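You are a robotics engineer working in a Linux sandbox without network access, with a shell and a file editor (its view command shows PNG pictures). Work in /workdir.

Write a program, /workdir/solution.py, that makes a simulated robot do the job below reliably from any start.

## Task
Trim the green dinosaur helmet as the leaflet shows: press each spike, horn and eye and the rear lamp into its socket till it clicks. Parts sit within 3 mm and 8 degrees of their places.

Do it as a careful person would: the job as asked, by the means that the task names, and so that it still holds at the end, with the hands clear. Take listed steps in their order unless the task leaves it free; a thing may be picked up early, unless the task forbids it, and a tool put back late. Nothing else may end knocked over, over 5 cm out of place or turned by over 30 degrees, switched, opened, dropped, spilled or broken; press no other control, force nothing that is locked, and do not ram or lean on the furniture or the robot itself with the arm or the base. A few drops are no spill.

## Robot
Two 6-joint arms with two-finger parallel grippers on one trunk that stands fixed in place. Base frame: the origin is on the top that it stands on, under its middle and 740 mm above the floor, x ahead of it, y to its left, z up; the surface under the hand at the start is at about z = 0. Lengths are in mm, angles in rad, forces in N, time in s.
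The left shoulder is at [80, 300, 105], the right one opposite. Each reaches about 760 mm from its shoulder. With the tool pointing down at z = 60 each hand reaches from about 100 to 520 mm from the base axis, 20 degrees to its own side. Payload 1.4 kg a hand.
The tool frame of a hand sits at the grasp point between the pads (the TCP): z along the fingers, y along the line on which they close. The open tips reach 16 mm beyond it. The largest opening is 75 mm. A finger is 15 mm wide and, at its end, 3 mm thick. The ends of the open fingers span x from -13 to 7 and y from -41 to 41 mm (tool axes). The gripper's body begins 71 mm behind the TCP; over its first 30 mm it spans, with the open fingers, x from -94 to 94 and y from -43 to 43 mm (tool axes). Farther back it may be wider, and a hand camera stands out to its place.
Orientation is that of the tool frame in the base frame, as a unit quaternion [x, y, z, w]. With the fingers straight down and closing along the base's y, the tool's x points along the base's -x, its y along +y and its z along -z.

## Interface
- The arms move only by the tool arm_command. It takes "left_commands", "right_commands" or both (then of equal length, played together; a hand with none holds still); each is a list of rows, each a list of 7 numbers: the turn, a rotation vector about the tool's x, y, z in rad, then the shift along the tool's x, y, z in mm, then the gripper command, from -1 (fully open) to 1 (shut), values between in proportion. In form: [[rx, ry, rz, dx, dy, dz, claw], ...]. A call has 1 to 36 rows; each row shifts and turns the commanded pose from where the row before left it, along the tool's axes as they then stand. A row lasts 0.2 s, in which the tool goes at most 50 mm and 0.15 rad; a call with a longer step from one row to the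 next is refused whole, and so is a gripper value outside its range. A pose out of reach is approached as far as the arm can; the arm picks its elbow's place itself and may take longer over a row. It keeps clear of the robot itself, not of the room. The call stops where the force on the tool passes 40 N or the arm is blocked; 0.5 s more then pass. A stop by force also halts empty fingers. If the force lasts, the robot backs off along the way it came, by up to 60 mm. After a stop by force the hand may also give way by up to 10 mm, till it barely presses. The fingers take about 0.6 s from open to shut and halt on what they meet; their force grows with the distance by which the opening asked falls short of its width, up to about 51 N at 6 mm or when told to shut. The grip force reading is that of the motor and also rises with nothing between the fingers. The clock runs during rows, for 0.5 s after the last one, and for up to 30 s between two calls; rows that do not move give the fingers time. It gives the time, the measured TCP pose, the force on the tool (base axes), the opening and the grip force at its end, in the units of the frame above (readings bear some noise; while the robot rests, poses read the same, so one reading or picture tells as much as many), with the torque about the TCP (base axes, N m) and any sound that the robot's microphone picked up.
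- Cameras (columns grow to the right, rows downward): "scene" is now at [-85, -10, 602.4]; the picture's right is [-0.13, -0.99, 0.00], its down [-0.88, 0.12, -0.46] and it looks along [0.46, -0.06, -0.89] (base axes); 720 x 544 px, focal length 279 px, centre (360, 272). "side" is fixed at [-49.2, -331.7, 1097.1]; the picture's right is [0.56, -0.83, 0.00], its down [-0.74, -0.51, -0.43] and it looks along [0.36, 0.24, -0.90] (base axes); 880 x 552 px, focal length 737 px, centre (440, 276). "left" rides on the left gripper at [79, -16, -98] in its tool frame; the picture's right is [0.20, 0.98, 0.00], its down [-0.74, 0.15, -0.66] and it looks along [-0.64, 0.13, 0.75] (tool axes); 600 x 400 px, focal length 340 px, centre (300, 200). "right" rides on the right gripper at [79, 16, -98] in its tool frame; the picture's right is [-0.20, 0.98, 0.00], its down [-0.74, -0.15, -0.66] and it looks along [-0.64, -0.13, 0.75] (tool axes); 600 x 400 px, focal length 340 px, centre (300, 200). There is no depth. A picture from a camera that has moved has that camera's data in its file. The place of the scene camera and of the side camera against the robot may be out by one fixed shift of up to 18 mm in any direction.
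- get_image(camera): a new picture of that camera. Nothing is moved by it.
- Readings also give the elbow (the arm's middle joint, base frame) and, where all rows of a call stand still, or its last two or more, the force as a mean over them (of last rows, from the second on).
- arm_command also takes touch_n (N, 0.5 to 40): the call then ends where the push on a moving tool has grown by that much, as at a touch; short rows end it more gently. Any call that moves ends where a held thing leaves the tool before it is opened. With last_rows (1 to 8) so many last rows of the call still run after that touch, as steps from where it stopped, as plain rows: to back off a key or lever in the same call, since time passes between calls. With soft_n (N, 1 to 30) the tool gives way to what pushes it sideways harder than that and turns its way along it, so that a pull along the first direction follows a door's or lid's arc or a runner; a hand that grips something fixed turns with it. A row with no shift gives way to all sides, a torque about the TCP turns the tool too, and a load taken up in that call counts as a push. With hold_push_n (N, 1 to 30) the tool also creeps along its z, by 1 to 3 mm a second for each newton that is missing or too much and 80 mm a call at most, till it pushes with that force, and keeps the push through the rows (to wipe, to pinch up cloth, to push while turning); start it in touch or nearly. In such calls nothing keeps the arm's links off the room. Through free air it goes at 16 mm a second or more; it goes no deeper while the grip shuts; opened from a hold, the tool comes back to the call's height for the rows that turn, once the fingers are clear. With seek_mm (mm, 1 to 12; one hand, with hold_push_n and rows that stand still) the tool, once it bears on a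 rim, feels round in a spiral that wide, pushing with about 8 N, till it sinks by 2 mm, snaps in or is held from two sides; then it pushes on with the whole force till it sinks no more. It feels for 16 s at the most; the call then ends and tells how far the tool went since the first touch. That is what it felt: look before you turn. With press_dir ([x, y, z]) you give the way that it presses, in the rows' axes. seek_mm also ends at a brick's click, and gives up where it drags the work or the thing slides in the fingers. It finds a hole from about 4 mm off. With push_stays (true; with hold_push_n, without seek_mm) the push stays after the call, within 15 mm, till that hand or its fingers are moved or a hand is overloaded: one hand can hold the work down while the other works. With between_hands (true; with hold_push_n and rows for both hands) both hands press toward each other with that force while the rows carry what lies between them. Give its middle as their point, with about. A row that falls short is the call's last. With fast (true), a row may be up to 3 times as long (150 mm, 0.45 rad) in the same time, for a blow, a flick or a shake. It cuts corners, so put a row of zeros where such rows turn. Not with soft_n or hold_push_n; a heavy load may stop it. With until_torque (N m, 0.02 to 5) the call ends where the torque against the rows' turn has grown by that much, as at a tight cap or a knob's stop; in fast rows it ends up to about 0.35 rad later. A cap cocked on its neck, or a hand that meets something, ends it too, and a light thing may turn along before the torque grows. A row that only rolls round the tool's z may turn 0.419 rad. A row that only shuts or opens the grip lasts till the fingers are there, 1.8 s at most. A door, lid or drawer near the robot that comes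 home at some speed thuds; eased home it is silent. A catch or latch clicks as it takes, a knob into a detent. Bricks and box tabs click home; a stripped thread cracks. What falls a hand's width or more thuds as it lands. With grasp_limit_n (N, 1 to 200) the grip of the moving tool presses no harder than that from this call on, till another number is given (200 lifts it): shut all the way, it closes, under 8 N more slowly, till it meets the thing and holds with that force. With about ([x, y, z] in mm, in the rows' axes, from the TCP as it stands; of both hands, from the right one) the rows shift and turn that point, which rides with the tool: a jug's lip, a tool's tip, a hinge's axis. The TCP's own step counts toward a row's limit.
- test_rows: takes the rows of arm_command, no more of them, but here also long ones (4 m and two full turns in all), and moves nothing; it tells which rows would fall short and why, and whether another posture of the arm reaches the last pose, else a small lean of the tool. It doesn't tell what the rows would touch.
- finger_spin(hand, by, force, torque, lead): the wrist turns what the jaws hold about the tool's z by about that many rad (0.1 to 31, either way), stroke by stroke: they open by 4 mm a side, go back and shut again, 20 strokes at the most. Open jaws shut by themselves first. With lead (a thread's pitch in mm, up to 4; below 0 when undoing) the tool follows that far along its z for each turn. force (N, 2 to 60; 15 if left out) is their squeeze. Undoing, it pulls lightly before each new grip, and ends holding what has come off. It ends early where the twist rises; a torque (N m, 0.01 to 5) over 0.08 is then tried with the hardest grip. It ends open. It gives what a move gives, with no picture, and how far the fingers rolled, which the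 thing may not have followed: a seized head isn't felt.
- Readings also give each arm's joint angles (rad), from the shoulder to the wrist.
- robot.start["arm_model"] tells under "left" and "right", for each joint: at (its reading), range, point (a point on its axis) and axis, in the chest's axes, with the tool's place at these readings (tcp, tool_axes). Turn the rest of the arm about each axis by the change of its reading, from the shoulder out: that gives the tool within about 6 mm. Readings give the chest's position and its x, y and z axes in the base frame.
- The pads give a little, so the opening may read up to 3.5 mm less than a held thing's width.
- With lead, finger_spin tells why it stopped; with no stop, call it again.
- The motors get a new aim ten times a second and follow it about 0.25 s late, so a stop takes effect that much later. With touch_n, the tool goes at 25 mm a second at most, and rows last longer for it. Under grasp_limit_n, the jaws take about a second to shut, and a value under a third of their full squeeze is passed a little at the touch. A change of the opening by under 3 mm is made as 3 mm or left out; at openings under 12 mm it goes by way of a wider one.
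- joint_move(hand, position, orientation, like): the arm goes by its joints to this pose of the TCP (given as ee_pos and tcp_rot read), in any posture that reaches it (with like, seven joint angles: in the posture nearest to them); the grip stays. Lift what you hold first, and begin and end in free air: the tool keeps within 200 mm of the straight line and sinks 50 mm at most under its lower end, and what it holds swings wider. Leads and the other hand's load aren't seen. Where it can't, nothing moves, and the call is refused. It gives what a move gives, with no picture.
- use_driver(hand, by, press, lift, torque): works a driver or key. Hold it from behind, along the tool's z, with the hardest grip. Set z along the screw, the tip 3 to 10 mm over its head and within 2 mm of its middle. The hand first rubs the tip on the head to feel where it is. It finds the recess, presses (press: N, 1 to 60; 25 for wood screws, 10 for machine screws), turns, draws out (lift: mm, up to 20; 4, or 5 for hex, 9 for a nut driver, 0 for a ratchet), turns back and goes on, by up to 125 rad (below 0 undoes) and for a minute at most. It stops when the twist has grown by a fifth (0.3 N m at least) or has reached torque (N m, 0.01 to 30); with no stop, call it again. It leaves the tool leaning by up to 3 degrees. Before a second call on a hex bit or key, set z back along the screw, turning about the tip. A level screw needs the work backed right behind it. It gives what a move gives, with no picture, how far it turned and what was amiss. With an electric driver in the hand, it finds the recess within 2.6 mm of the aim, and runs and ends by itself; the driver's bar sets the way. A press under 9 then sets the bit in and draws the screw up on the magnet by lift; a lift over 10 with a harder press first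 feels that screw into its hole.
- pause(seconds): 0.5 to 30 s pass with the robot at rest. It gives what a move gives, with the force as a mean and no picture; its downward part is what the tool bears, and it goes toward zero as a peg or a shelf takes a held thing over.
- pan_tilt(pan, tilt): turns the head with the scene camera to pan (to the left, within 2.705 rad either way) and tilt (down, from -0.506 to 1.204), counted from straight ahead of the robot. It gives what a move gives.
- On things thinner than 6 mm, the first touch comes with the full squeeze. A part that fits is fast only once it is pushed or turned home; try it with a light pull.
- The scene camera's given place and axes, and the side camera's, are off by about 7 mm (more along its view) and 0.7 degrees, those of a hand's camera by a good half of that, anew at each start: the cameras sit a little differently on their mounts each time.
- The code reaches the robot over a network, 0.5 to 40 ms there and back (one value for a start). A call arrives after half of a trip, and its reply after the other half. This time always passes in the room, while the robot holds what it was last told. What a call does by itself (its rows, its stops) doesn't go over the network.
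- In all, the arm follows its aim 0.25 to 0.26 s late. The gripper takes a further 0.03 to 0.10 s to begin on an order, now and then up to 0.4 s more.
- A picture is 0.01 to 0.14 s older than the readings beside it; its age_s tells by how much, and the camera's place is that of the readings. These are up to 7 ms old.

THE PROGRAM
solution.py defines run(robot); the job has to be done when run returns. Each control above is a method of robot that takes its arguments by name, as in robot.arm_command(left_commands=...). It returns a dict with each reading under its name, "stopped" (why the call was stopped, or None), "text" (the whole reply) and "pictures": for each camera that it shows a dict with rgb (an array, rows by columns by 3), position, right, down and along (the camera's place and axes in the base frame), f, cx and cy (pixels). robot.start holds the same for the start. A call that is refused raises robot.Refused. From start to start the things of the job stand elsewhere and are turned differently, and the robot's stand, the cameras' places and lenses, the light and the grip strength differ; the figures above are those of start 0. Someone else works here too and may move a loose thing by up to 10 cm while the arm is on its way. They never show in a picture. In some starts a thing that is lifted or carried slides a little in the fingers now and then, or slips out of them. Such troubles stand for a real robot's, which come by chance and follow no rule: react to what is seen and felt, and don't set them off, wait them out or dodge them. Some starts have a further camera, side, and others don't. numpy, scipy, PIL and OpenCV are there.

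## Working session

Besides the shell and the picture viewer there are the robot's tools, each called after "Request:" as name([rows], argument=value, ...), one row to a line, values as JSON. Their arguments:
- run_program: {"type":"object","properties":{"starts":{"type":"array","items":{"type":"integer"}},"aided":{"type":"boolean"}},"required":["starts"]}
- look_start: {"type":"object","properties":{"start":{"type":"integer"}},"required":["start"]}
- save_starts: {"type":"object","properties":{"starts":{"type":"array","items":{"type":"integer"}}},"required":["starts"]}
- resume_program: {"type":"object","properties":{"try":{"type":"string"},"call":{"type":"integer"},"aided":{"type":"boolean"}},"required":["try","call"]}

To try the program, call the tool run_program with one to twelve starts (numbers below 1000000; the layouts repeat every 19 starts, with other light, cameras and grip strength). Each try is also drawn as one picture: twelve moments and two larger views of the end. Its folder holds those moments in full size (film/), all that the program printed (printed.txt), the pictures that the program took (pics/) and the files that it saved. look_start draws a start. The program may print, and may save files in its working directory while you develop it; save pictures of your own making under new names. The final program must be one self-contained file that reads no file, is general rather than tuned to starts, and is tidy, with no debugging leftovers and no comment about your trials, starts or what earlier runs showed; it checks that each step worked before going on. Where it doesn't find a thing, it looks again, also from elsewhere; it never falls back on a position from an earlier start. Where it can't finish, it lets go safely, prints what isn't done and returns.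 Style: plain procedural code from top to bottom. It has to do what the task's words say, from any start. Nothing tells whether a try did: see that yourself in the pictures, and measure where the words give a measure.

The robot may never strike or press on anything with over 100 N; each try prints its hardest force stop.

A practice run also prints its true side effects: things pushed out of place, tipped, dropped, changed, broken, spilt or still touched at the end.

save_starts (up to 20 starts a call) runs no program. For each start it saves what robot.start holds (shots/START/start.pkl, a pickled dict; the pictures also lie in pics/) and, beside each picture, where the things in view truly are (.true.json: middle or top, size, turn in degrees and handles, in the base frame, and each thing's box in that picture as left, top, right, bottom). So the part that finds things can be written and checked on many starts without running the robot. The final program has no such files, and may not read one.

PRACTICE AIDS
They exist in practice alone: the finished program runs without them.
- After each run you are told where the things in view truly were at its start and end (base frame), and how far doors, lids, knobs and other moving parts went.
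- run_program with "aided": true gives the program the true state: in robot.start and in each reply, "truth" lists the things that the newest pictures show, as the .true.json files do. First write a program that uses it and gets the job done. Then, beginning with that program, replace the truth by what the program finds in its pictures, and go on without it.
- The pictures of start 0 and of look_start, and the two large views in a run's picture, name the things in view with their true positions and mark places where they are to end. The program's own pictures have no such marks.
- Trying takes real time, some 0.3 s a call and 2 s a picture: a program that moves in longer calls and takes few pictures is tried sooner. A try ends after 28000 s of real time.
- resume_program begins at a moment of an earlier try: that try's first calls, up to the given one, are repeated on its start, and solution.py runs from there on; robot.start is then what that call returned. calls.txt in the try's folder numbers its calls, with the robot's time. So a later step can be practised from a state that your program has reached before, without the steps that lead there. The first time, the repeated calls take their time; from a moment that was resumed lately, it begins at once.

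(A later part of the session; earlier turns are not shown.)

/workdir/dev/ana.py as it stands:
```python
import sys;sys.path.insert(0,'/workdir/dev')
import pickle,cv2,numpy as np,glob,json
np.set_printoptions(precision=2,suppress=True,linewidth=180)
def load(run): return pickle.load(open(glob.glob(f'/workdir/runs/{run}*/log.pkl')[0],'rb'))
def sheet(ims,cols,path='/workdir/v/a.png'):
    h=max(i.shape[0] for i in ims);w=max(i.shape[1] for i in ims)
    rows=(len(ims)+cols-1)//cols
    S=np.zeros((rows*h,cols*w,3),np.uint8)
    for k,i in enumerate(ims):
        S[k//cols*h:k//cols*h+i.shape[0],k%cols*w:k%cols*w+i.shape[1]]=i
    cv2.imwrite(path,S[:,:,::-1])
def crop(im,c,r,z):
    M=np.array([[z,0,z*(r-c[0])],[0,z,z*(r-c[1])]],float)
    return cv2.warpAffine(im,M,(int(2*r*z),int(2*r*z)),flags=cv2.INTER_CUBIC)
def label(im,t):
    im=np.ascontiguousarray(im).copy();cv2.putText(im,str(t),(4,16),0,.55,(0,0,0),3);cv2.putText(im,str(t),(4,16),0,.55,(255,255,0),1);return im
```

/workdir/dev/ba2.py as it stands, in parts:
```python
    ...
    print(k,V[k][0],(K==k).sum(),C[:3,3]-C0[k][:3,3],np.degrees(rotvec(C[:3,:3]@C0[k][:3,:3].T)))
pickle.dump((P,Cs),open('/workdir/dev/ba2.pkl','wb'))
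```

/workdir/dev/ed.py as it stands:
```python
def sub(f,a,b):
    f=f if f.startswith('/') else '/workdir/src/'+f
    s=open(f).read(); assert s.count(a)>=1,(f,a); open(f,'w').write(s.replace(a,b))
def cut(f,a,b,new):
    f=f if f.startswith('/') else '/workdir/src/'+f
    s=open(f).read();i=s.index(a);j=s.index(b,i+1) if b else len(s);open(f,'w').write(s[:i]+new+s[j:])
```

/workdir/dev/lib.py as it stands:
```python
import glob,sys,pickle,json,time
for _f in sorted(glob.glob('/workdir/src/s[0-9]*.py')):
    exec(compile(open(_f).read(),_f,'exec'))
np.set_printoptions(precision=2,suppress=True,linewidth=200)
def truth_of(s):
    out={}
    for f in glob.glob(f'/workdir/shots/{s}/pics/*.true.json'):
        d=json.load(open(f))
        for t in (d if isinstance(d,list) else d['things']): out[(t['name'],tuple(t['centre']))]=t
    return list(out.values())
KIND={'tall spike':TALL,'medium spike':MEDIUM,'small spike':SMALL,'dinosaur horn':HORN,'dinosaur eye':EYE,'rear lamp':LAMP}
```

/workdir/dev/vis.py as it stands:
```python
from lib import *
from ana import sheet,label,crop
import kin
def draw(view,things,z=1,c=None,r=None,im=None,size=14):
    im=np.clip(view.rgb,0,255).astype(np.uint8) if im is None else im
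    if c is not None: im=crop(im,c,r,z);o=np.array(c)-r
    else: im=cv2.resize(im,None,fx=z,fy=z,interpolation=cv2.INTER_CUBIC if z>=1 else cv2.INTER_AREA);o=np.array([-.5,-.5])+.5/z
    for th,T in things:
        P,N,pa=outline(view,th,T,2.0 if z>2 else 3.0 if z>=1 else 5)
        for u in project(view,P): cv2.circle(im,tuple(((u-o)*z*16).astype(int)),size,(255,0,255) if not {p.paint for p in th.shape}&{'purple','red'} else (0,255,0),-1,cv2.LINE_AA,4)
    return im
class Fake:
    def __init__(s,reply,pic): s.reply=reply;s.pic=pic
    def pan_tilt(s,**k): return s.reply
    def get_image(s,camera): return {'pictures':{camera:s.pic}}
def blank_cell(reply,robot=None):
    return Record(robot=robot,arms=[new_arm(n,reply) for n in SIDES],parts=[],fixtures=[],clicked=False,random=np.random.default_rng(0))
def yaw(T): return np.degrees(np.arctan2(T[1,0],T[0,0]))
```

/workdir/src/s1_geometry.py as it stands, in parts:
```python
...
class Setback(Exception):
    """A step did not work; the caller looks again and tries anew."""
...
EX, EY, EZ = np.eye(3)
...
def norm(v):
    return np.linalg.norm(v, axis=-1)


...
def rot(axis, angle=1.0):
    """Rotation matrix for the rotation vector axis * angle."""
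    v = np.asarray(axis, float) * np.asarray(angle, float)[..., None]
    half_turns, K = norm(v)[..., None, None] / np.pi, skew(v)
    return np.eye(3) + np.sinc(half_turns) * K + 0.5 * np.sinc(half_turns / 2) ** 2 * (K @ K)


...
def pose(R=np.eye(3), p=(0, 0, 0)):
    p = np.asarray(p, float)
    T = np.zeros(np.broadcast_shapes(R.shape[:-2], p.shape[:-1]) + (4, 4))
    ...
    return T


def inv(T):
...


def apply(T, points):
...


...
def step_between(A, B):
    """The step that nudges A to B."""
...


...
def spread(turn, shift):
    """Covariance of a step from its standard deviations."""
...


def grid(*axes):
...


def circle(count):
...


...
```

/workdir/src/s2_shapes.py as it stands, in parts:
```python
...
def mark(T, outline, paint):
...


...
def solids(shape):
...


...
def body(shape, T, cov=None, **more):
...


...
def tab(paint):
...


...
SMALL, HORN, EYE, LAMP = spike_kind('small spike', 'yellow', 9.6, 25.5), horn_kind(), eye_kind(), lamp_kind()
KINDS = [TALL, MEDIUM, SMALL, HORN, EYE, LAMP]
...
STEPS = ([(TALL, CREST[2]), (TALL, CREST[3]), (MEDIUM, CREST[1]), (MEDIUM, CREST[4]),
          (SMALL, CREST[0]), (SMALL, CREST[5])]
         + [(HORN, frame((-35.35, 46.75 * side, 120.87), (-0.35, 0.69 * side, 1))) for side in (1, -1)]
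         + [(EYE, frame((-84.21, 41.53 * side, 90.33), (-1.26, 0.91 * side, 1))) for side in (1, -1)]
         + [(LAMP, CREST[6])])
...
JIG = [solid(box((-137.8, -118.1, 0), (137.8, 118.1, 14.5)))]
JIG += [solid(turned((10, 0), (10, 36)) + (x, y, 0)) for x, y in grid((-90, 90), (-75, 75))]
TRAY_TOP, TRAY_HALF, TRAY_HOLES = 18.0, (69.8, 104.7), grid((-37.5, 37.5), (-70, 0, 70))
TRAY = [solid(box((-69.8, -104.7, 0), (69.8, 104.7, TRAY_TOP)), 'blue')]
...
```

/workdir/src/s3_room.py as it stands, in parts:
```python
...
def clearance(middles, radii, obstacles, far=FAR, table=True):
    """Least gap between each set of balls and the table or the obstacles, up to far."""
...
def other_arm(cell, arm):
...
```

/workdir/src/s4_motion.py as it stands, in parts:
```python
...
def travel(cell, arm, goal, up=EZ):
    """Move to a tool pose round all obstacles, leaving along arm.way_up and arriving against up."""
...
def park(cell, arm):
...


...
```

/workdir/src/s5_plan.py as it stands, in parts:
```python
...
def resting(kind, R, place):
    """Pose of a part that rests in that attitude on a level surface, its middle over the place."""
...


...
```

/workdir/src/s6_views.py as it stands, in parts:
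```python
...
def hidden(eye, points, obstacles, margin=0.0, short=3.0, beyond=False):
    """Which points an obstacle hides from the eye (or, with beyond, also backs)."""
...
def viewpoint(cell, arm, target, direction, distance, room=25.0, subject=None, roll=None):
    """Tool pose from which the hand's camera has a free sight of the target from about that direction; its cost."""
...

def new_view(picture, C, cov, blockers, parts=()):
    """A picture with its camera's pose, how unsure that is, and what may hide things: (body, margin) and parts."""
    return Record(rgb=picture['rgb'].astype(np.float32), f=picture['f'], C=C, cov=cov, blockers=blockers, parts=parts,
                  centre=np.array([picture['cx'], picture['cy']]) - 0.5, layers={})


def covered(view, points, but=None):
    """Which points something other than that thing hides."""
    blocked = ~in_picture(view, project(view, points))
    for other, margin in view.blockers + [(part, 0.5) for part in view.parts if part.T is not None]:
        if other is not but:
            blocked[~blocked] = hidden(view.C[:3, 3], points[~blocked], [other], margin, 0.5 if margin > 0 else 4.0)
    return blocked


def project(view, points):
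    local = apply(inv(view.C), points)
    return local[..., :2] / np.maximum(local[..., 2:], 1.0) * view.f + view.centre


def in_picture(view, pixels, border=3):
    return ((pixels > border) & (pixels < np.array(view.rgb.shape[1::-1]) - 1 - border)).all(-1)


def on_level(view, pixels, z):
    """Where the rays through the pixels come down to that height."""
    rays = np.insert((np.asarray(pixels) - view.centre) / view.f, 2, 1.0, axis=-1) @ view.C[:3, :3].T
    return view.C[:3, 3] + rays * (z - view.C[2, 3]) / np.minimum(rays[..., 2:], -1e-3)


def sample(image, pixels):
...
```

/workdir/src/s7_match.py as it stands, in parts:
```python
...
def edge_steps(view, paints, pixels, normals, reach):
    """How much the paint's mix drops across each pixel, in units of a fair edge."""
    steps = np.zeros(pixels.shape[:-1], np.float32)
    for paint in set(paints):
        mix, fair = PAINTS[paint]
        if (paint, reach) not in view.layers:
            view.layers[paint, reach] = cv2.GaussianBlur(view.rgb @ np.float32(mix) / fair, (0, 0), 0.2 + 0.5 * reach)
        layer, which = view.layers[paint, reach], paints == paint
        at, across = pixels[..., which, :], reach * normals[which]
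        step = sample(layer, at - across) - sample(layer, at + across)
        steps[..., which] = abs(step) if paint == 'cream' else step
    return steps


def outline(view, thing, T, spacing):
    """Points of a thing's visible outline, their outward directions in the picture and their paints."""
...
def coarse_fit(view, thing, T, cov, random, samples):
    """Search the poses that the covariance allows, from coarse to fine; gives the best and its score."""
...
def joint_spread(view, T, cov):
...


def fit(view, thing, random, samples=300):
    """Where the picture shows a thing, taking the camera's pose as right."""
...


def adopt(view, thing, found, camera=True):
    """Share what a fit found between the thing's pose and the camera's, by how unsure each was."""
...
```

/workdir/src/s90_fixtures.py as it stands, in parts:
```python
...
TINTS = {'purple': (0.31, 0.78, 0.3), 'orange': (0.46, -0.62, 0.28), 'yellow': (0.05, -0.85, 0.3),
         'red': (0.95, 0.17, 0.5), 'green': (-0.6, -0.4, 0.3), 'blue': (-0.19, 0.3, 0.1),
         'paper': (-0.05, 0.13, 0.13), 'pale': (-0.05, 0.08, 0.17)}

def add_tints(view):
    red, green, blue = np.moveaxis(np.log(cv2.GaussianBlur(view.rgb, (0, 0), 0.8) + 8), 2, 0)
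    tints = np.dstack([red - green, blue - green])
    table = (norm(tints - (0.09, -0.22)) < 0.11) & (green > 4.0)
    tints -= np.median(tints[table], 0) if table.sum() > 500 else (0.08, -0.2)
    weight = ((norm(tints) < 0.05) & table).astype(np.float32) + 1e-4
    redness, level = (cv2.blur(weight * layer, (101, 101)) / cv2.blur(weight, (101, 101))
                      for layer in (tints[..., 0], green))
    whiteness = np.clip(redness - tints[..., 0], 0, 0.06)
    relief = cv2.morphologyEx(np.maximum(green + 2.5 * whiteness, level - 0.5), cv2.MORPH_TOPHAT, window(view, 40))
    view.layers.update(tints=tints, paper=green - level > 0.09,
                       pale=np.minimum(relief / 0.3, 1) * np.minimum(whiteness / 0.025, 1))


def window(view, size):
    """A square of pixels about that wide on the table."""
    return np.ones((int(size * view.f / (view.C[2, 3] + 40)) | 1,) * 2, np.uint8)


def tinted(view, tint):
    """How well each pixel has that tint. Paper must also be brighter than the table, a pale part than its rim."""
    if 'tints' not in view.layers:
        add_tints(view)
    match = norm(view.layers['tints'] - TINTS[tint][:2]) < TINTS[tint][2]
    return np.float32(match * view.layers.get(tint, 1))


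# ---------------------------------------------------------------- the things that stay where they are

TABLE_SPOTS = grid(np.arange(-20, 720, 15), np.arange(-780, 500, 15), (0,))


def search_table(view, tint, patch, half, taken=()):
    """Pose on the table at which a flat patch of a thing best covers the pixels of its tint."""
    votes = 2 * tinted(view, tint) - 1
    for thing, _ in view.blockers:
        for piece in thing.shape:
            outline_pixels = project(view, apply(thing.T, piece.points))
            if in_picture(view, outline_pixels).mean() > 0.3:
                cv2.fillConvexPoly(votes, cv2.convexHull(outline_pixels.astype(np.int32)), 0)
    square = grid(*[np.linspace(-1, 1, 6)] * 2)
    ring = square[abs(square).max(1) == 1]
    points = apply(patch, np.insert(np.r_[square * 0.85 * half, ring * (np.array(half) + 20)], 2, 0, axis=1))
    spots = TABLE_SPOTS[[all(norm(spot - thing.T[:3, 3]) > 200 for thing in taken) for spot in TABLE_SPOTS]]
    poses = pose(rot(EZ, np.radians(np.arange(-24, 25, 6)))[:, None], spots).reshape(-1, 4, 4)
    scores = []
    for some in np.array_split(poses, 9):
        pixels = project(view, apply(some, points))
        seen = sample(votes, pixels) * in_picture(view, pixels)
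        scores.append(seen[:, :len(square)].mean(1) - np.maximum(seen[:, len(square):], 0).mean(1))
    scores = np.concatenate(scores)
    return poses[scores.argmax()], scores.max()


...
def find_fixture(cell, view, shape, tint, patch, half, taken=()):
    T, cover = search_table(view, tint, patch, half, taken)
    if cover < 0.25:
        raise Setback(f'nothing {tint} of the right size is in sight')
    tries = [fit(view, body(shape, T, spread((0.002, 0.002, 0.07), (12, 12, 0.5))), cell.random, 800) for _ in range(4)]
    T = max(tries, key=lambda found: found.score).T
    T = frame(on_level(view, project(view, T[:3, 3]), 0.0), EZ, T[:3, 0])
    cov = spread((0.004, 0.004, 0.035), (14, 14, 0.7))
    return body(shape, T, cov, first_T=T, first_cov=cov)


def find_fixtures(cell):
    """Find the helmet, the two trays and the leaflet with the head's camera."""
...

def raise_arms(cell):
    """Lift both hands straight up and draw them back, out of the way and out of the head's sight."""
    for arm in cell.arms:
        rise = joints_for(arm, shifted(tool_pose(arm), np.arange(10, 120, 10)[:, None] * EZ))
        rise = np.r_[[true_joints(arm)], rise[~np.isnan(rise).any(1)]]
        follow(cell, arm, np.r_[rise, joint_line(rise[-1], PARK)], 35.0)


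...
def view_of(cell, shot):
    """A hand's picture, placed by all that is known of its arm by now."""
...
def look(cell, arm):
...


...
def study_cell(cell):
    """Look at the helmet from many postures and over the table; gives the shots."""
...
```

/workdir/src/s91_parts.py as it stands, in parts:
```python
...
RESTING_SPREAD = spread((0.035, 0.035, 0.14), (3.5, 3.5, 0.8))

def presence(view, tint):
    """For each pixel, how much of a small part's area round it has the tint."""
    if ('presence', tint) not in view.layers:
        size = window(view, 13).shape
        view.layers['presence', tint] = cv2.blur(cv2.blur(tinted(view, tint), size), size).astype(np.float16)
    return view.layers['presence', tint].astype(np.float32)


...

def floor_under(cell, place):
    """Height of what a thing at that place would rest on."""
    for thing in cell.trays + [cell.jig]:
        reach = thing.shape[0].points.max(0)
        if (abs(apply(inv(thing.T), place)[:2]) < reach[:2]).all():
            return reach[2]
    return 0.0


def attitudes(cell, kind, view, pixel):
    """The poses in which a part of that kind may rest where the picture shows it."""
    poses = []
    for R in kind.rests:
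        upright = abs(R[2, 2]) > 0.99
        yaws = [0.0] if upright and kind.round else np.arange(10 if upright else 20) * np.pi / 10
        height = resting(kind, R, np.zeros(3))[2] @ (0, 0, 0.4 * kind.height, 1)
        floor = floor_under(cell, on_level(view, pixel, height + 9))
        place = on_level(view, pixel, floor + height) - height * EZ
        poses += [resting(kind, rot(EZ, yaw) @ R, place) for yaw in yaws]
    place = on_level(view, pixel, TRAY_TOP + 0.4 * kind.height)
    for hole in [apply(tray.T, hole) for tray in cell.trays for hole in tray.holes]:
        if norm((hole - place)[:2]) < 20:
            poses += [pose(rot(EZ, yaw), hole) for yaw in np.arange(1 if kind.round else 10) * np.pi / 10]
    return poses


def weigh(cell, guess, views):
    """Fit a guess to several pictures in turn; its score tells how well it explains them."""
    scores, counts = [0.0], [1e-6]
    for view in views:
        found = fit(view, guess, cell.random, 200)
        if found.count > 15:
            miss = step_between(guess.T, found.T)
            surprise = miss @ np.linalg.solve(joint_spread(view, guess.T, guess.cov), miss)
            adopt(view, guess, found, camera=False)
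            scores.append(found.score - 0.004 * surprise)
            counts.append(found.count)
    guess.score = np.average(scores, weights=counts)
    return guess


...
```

View /workdir/v/a.png

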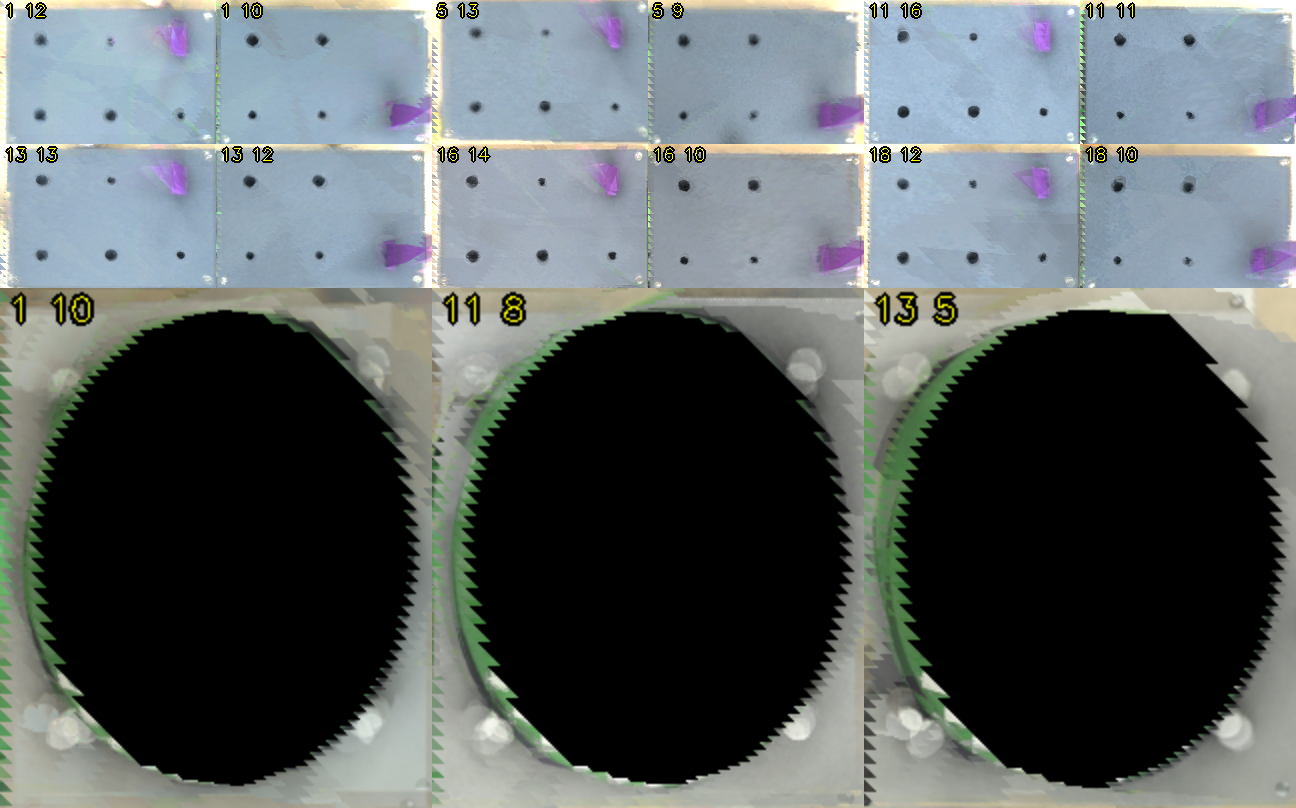

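```bash
cd /workdir; cat > /tmp/e.py <<'EOF'
import sys;sys.path.insert(0,'/workdir/dev')
from ed import *
sub('s2_shapes.py',"grid((-90, 90), (-75, 75))","grid((-89, 89), (-77, 77))")
cut('s6_views.py',"def new_view(","def project(",'''def new_view(picture, C, cov, blockers, parts=()):
    """A picture with its camera's pose, how unsure that is, and what may hide things: (body, margin) and parts."""
    return Record(rgb=picture['rgb'], f=picture['f'], C=C, cov=cov, blockers=blockers, parts=parts,
                  centre=np.array([picture['cx'], picture['cy']]) - 0.5, layers={})


def covered(view, points, but=None, by_parts=True):
    """Which points something other than that thing hides."""
    blocked = ~in_picture(view, project(view, points))
    for other, margin in view.blockers + [(part, 0.5) for part in view.parts if by_parts and part.T is not None]:
        if other is not but and not blocked.all():
            blocked[~blocked] = hidden(view.C[:3, 3], points[~blocked], [other], margin, 0.5 if margin > 0 else 4.0)
    return blocked


def footprint(view, thing):
    """The pixels that a thing covers."""
    mask = np.zeros(view.rgb.shape[:2], np.uint8)
    for piece in solids(thing.shape):
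        ends = apply(thing.T, piece.edges.reshape(-1, 3)).reshape(-1, 2, 3)
        points = np.linspace(ends[:, 0], ends[:, 1], 9).reshape(-1, 3)
        points = points[apply(inv(view.C), points)[:, 2] > 40]
        if len(points):
            cv2.fillConvexPoly(mask, cv2.convexHull(np.int32(project(view, points))), 1)
    return mask


''')
sub('s7_match.py',"view.rgb @ np.float32(mix) / fair","np.float32(view.rgb) @ np.float32(mix) / fair")
sub('s90_fixtures.py',"cv2.GaussianBlur(view.rgb, (0, 0), 0.8)","cv2.GaussianBlur(np.float32(view.rgb), (0, 0), 0.8)")
cut('s90_fixtures.py',"    for thing, _ in view.blockers:","    square = grid(",'''    for thing, _ in view.blockers:
        votes[footprint(view, thing) > 0] = 0
''')
cut('s90_fixtures.py',"def add_tints(view):","# ---------------------------------------------------------------- the things that stay",'''def window(view, size):
    """A square of pixels about that wide on the table."""
    return np.ones((int(size * view.f / (view.C[2, 3] + 40)) | 1,) * 2, np.uint8)


def tinted(view, tint):
    """How well each pixel has that tint. Paper must also be brighter than the table, a pale part than its rim."""
    red, green, blue = np.moveaxis(np.log(cv2.GaussianBlur(np.float32(view.rgb), (0, 0), 0.8) + 8), 2, 0)
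    tints = np.dstack([red - green, blue - green])
    table = (norm(tints - np.float32([0.09, -0.22])) < 0.11) & (green > 4.0)
    tints -= np.median(tints[table][::7], 0) if table.sum() > 500 else np.float32([0.08, -0.2])
    match = np.float32(norm(tints - np.float32(TINTS[tint][:2])) < TINTS[tint][2])
    if tint not in ('paper', 'pale'):
        return match
    weight = np.float32((norm(tints) < 0.05) & table) + 1e-4
    redness, level = (cv2.blur(weight * layer, (101, 101)) / cv2.blur(weight, (101, 101))
                      for layer in (tints[..., 0], green))
    if tint == 'paper':
        return match * (green - level > 0.09)
    whiteness = np.clip(redness - tints[..., 0], 0, 0.06)
    relief = cv2.morphologyEx(np.maximum(green + 2.5 * whiteness, level - 0.5), cv2.MORPH_TOPHAT, window(view, 40))
    return match * np.minimum(relief / 0.3, 1) * np.minimum(whiteness / 0.025, 1)


''')
sub('s90_fixtures.py','''def raise_arms(cell):''','''def refit_leaflet(cell, views):
    leaflet = cell.leaflet
    for view in sorted(views, key=lambda view: -len(outline(view, leaflet, leaflet.T, 10.0)[0]))[:5]:
        found = fit(view, leaflet, cell.random, 600)
        if found.score > 0.5 and found.count > 80:
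            adopt(view, leaflet, found, camera=False)


def find_holes(cell, tray, views):
    """Measure the dark spots of a tray; the large ones, and those in which a spike stands, take a spike's tab."""
    square, large, marks = grid(np.arange(-12, 13), np.arange(-12, 13), (0,)), [], []
    for hole in TRAY_HOLES:
        points = apply(tray.T, hole + square)
        shades = [sample(view.rgb, project(view, points))[:, 2] for view in views
                  if norm(points[0] - view.C[:3, 3]) < 520 and not covered(view, points[::52] + EZ).any()]
        area = np.median([(shade < 0.62 * np.median(shade)).sum() for shade in shades]) if shades else 0
        taken = any(norm(part.T[:3, 3] - points.mean(0)) < 6 for part in cell.parts
                    if part.T is not None and not part.kind.round)
        if taken or 72 < area < 170:
            large.append(hole)
        if taken or 20 < area < 170:
            marks.append(mark(pose(p=hole), circle(16) * (6.0 if taken or area > 72 else 4.0), 'hole'))
    tray.holes, tray.shape = large, TRAY + marks


def raise_arms(cell):''')
sub('s90_fixtures.py',"return body(shape, T, cov, first_T=T, first_cov=cov)","return body(shape, T, cov, first_T=T, first_cov=cov, holes=TRAY_HOLES)")
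sub('s2_shapes.py',"TRAY_TOP, TRAY_HALF, TRAY_HOLES = 18.0, (69.8, 104.7), grid((-37.5, 37.5), (-70, 0, 70))","TRAY_TOP, TRAY_HALF = 18.0, (69.8, 104.7)\nTRAY_HOLES = grid((-37.5, 37.5), (-70, 0, 70), (TRAY_TOP,))")
cut('s91_parts.py',"def presence(","def floor_under(","")
sub('s91_parts.py','''            adopt(view, guess, found, camera=False)
''','''            if found.score > 0.3:
                adopt(view, guess, found, camera=False)
''')
open('/workdir/src/s91_parts.py','a').write('''

def presence(cell, view, tint):
    """For each pixel, how much of a small part's area round it has the tint."""
    layer = tinted(view, tint) * (1 - cv2.dilate(footprint(view, cell.leaflet), window(view, 10)))
    if tint == 'pale':
        layer *= 1 - 0.75 * np.float32(cv2.dilate(footprint(view, cell.jig), window(view, 8)))
    return cv2.blur(cv2.blur(layer, window(view, 13).shape), window(view, 13).shape)


def leads(cell, views, tint):
    """Places where a part of that tint may be, the likeliest first, each with the view and pixel that show it."""
    found, layers = [], [presence(cell, view, tint) for view in views]
    for view, layer in zip(views, layers):
        pixels = np.argwhere((layer > 0.15) & (layer == cv2.dilate(layer, window(view, 22))))[:, ::-1]
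        pixels = pixels[np.unique(pixels // 12, axis=0, return_index=True)[1]]
        for pixel in pixels[~covered(view, on_level(view, pixels, 26.0), by_parts=False)]:
            place = on_level(view, pixel, 16 + floor_under(cell, on_level(view, pixel, 34.0)))
            if (place > TABLE_SPOTS[0] - 40)[:2].all() and (place < TABLE_SPOTS[-1] + 40)[:2].all():
                found.append(Record(view=view, pixel=pixel, place=place))
    if not found:
        return []
    places, votes, weights = np.array([lead.place for lead in found]), 0.0, 0.5
    for view, layer in zip(views, layers):
        weight = ~covered(view, places + 6 * EZ, by_parts=False) / np.maximum(norm(places - view.C[:3, 3]) / 400, 1) ** 2
        votes += weight * sample(cv2.dilate(layer, window(view, 12)), project(view, places))
        weights += weight
    return [found[k] for k in np.argsort(-votes / weights) if votes[k] > 0.1 * weights[k]]


def lost_parts(cell, tint=None):
    return [part for part in cell.parts if part.T is None and tint in (None, part.kind.tint)]


def middle_of(part):
    return apply(part.T, (0, 0, 0.4 * part.kind.height))


def accounted_for(cell, lead):
    known = [part for part in cell.parts if part.T is not None]
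    return hidden(lead.view.C[:3, 3], on_level(lead.view, lead.pixel[None], 0.0), known, 3.0)[0]


def spot_parts(cell, views, patience):
    """Follow up the leads in these views until no part is missing."""
    for tint in dict.fromkeys(part.kind.tint for part in lost_parts(cell)):
        kinds, tried, found = [kind for kind in KINDS if kind.tint == tint], [], leads(cell, views, tint)
        for lead in found:
            if not lost_parts(cell, tint) or len(tried) >= patience:
                break
            if any(norm(lead.place - place) < 16 for place in tried) or accounted_for(cell, lead):
                continue
            tried.append(lead.place)
            lead = min((other for other in found if norm(other.place - lead.place) < 12),
                       key=lambda other: norm(other.place - other.view.C[:3, 3]))
            others = [view for view in views if view is not lead.view and not covered(view, lead.place[None] + 6 * EZ)[0]]
            others.sort(key=lambda view: norm(lead.place - view.C[:3, 3]))
            guess = examine(cell, kinds, [lead.view] + others[:2], lead.pixel)[0]
            apart = all(norm(middle_of(guess) - middle_of(part)) > 14 for part in cell.parts if part.T is not None)
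            for part in [part for part in lost_parts(cell) if part.kind is guess.kind][:1]:
                if guess.score > 0.5 and apart:
                    part.T, part.cov, part.checked = guess.T, guess.cov, False
            for view in views:
                view.layers.clear()


def look_at(cell, target, direction, distance, arm=None):
    """A picture of that place from about that direction, by the given arm or else by the one on its side."""
    first = cell.arms[int(target[1] < cell.helmet.T[1, 3] / 2)] if arm is None else arm
    for arm in (first, other_arm(cell, first)):
        park(cell, other_arm(cell, arm))
        goal = viewpoint(cell, arm, target, direction, distance, 18.0 if distance < 250 else 60.0)[0]
        if goal is not None:
            arm.claw = -0.6
            travel(cell, arm, goal)
            return look(cell, arm)
    raise Setback('a place is out of sight of both hands')


def search(cell, wanted, views=(), near=None):
    """Look over the table, always where the most is left unseen, until the wanted parts are found."""
    spots = TABLE_SPOTS[::3] + 24 * EZ
    reach = np.min([norm(spots - arm.base[:3, 3]) for arm in cell.arms], 0)
    unseen = (clearance(spots[:, None], 0.0, cell.fixtures) > 2) * np.clip((640 - reach) / 100, 0, 1)
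    if near is not None:
        unseen *= 1 + 60 * np.exp(-(norm(spots[:, :2] - near[:2]) / 120) ** 2)
    around, fresh = norm(spots[:, None] - spots) < 110, []
    for _ in range(24):
        if all(part.T is not None for part in wanted):
            return
        for view in views:
            unseen *= np.where(covered(view, spots - 10 * EZ) | (norm(spots - view.C[:3, 3]) > 480), 1.0, 0.3)
        best = np.argmax((around @ unseen) * (unseen > 0))
        unseen[around[best]] *= 0.6
        try:
            views = [look_at(cell, spots[best], EZ + cell.random.normal(0, 0.2, 3), 290.0)]
        except Setback:
            views = []
            continue
        fresh = fresh[-5:] + views
        spot_parts(cell, fresh, 4)


def inspect(cell, part, arm=None):
    """Make sure of a part's attitude from two close views; if it isn't there, it is lost."""
    target, turn = middle_of(part), cell.random.uniform(0, 2 * np.pi)
    views = [look_at(cell, target, rot(EZ, turn) @ direction, 205.0, arm) for direction in ((0.25, 0, 1), (-0.6, 0.6, 1))]
    kinds = [kind for kind in KINDS if kind.tint == part.kind.tint]
    pixel = project(views[0], target)
    guesses = examine(cell, kinds, views, pixel, part)
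    guess = max(guesses + [weigh(cell, body(part.shape, part.T, RESTING_SPREAD, kind=part.kind, stands_for=part), views)],
                key=lambda guess: guess.score)
    if guess.score < 0.48 or guess.kind is not part.kind:
        lose(part)
        spot_parts(cell, views, 3)
        raise Setback(f'a {part.kind.name} is not where it was')
    part.T, part.cov, part.checked = guess.T, guess.cov, True
    for other in cell.parts:
        if other is not part and other.T is not None and other.socket is None and norm(middle_of(other) - target) < 80:
            other.cov = RESTING_SPREAD
            weigh(cell, other, views)


def lose(part):
    part.T, part.last_place, part.checked = None, part.T[:3, 3], False


def survey(cell):
    """Calibrate the arms and find the fixtures, the trays' holes and all parts."""
    raise_arms(cell)
    find_fixtures(cell)
    views = [view_of(cell, shot) for shot in study_cell(cell)]
    refit_leaflet(cell, views)
    spot_parts(cell, views, 14)
    for tray in cell.trays:
        find_holes(cell, tray, views)
    search(cell, cell.parts, views)
''')
EOF
python /tmp/e.py; cat > dev/d1.py <<'EOF'
from vis import *
for s in (1,5,11,13,16,18):
    cell,shots,marks,truth=pickle.load(open(f'/tmp/c010_{s}.pkl','rb'))
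    off=(cell.helmet.T[:3,3]-[u for u in truth_of(s) if 'helmet' in u['name']][0]['centre'])*(1,1,0)
    cell.parts+=[body(k.shape,None,kind=k,socket=None) for k,_ in STEPS]
    for t in cell.trays: t.holes=TRAY_HOLES;t.shape=TRAY
    P=[t for t in truth if t['name'] in KIND];V=[view_of(cell,shots[i]) for i in sorted(shots)[:22]];t0=time.time()
    refit_leaflet(cell,V);n=[0];ex=examine
    def examine(*a):
        G=ex(*a);n.append(f'{G[0].kind.name[:4]}{G[0].score:.2f}');return G
    spot_parts(cell,V,14);examine=ex
    for t in cell.trays: find_holes(cell,t,V)
    out=[]
    for p in cell.parts:
        if p.T is None: out.append(p.kind.name+' MISSING');continue
        c=apply(p.T,(0,0,(p.kind.height-11)/2));t=min([t for t in P if KIND[t['name']] is p.kind],key=lambda t:norm(t['centre']+off-c))
        out.append(f"{norm(t['centre']+off-c):.0f}/{np.degrees(np.arccos(p.T[2,2]))-t['tilt']:.0f}")
    print(s,*out,[(len(t.holes),len(t.shape)-1) for t in cell.trays],f'{time.time()-t0:.0f}s\n    ',*n[1:])
EOF
cd dev; OMP_NUM_THREADS=1 python d1.py
```

```text
1 4/1 2/1 4/2 2/-1 0/-2 2/-0 5/1 4/-1 1/1 1/2 8/1 [(4, 6), (3, 5)] 12s
    
5 1/0 3/1 2/0 3/-3 2/-1 3/-0 2/0 2/1 1/-2 3/1 3/1 [(4, 6), (2, 4)] 14s
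    
11 4/1 3/0 1/-0 5/-0 4/-1 5/-2 2/1 2/1 4/1 eye MISSING 4/-1 [(4, 6), (3, 5)] 29s
    
13 2/1 2/0 3/-0 3/-1 2/1 2/0 2/-1 3/-1 2/1 3/1 2/1 [(4, 6), (3, 5)] 15s
    
16 3/0 2/0 2/-1 5/-1 1/-0 3/-0 3/-0 208/0 3/-1 2/-1 4/1 [(4, 6), (3, 5)] 16s
    
18 4/0 2/0 2/-0 2/-1 2/0 2/-2 4/1 2/0 2/179 1/0 2/1 [(4, 6), (3, 5)] 14s
    
```

```bash
cd /workdir; cat > dev/d4.py <<'EOF'
from vis import *
import lib
ims=[]
for s in (11,16):
    cell,shots,marks,truth=pickle.load(open(f'/tmp/c010_{s}.pkl','rb'))
    cell.parts+=[body(k.shape,None,kind=k,socket=None) for k,_ in STEPS]
    for t in cell.trays: t.holes=TRAY_HOLES;t.shape=TRAY
    V=[view_of(cell,shots[i]) for i in sorted(shots)[:22]]
    refit_leaflet(cell,V);ex=examine
    def spy(c,k,v,px):
        G=ex(c,k,v,px);g=G[0]
        if len(k)>1: ims.append(label(draw(v[0],[(g,g.T)],z=1.5,c=px,r=43,size=8),f'{s} {g.kind.name[:4]}{g.score:.2f} {len(v)}'))
        return G
    lib.examine=spy;spot_parts(cell,V,14);lib.examine=ex
    print([t['centre'] for t in truth if t['name'] in('dinosaur eye','dinosaur horn')])
sheet(ims,10)
EOF
cd dev; OMP_NUM_THREADS=1 python d4.py
```

```text
[[319.0, -22.0, 25.0], [141.0, -286.0, 25.0], [219.0, 230.0, 16.0], [222.0, -593.0, 16.0]]
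[[245.0, 155.0, 9.0], [195.0, -514.0, 25.0], [254.0, 21.0, 16.0], [492.0, -525.0, 16.0]]
```

View /workdir/v/a.png

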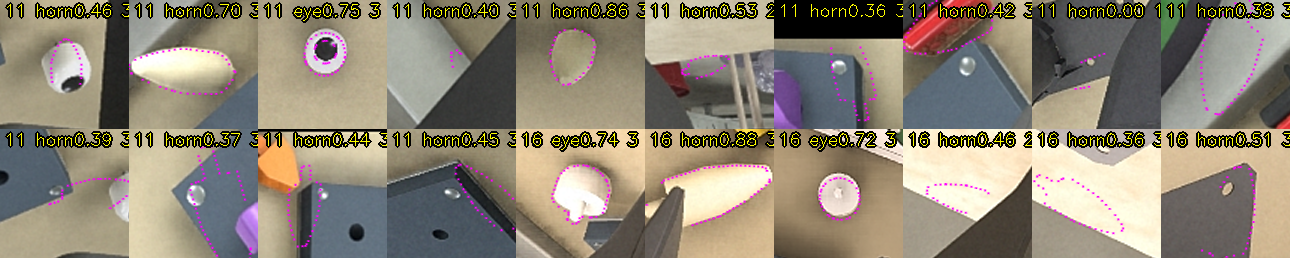

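```bash
cd /workdir; cat > /tmp/e.py <<'EOF'
import sys;sys.path.insert(0,'/workdir/dev')
from ed import *
cut('s91_parts.py',"def attitudes(","def weigh(",'''def attitudes(cell, kind, view, pixel):
    """For each way in which a part of that kind may rest where the picture shows it, its poses."""
    groups = []
    for R in kind.rests:
        upright = abs(R[2, 2]) > 0.99
        yaws = [0.0] * 2 if upright and kind.round else np.arange(10 if upright else 20) * np.pi / 10
        height = resting(kind, R, np.zeros(3))[2] @ (0, 0, 0.4 * kind.height, 1)
        floor = floor_under(cell, on_level(view, pixel, height + 9))
        place = on_level(view, pixel, floor + height) - height * EZ
        groups.append([resting(kind, rot(EZ, yaw) @ R, place) for yaw in yaws])
    place = on_level(view, pixel, TRAY_TOP + 0.4 * kind.height)
    for hole in np.vstack([apply(tray.T, TRAY_HOLES) for tray in cell.trays]):
        if norm((hole - place)[:2]) < 20:
            groups.append([pose(rot(EZ, yaw), hole) for yaw in np.arange(1 if kind.round else 10) * np.pi / 10])
    return groups


''')
cut('s91_parts.py',"def examine(","def presence(",'''def first_guess(cell, kind, view, T, part):
    guess, cov = body(kind.shape, T, RESTING_SPREAD, kind=kind, stands_for=part), spread((0.02, 0.02, 0.14), (5, 5, 0.8))
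    found, guess.score = coarse_fit(view, guess, T, joint_spread(view, T, cov), cell.random, 100)
    guess.T = pose(rot(EZ, step_between(T, found)[2]) @ T[:3, :3], on_level(view, project(view, found[:3, 3]), T[2, 3]))
    return guess


def examine(cell, kinds, views, pixel, part=None):
    """The best guess for what shows at that pixel of the first view."""
    guesses = []
    for kind in kinds:
        for poses in attitudes(cell, kind, views[0], pixel):
            group = sorted((first_guess(cell, kind, views[0], T, part) for T in poses), key=lambda guess: -guess.score)
            guesses += [weigh(cell, guess, views) for guess in group[:2 if kind.round else 3]]
    return max(guesses, key=merit)


''')
sub('s91_parts.py','''def first_guess(''','''def merit(guess):
    """Above zero where a guess fits well enough; a horn's outline is the easiest to find by chance."""
    return guess.score - (0.6 if guess.kind is HORN else 0.5)


def first_guess(''')
sub('s91_parts.py',"lead.pixel)[0]\n            apart","lead.pixel)\n            apart")
sub('s91_parts.py',"guess.score > 0.5 and apart","merit(guess) > 0 and apart")
cut('s91_parts.py',"    pixel = project(views[0], target)","        lose(part)",'''    unmoved = weigh(cell, body(part.shape, part.T, RESTING_SPREAD, kind=part.kind, stands_for=part), views)
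    guess = max(examine(cell, kinds, views, project(views[0], target), part), unmoved, key=merit)
    if merit(guess) < -0.03 or guess.kind is not part.kind:
''')
sub('s91_parts.py',"            for view in views:\n                view.layers.clear()","            for view in [lead.view] + others[:2]:\n                view.layers.clear()")
EOF
python /tmp/e.py; cd dev; python - <<'EOF'
s=open('d1.py').read()
s=s.replace("from vis import *","from vis import *\nimport lib").replace("def examine(*a):\n        G=ex(*a);n.append(f'{G[0].kind.name[:4]}{G[0].score:.2f}');return G\n    spot_parts(cell,V,14);examine=ex","def spy(*a):\n        G=ex(*a);n.append(f'{G.kind.name[:4]}{G.score:.2f}');return G\n    lib.examine=spy;spot_parts(cell,V,14);lib.examine=ex")
open('d1.py','w').write(s)
EOF
OMP_NUM_THREADS=1 python d1.py
```

```text
1 4/1 2/1 4/1 2/-1 0/-2 2/-0 5/1 5/1 1/1 1/2 6/1 [(4, 6), (3, 5)] 16s
     tall0.71 tall0.68 medi0.74 medi0.74 smal0.66 smal0.73 eye0.83 horn0.93 eye0.77 horn0.75 lamp0.73
5 1/0 3/1 2/0 3/-3 2/-1 3/-0 2/1 2/1 1/-1 3/1 2/0 [(4, 6), (3, 5)] 17s
     tall0.69 tall0.64 medi0.73 medi0.74 smal0.70 smal0.52 eye0.75 eye0.68 horn0.72 horn0.40 horn0.79 lamp0.70
11 4/1 3/0 1/-0 5/-0 4/-1 4/-1 1/1 2/1 5/1 4/1 4/-1 [(4, 6), (3, 5)] 17s
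     tall0.71 tall0.69 medi0.76 medi0.76 smal0.72 smal0.77 eye0.74 horn0.69 eye0.75 horn0.40 horn0.86 lamp0.56
13 2/1 2/0 3/-0 3/-1 2/1 2/0 2/-1 3/-1 2/1 3/1 2/1 [(4, 6), (3, 5)] 15s
     tall0.71 tall0.69 medi0.76 medi0.76 smal0.72 smal0.75 eye0.82 eye0.88 horn0.82 horn0.84 lamp0.74
16 3/0 2/0 2/-1 5/-1 1/-0 3/-0 3/-0 4/0 2/-1 2/-1 4/1 [(4, 6), (3, 5)] 22s
     tall0.71 tall0.68 medi0.74 medi0.78 smal0.73 smal0.71 eye0.75 horn0.88 eye0.74 eye0.35 horn0.39 horn0.51 eye0.03 horn0.57 horn0.59 horn0.73 lamp0.75
18 4/0 2/0 2/-0 2/-1 2/-0 2/-2 4/1 2/0 3/0 1/0 2/1 [(4, 6), (3, 5)] 16s
     tall0.70 tall0.66 medi0.73 medi0.77 smal0.73 smal0.71 eye0.84 eye0.83 horn0.85 eye0.56 horn0.82 lamp0.81
```

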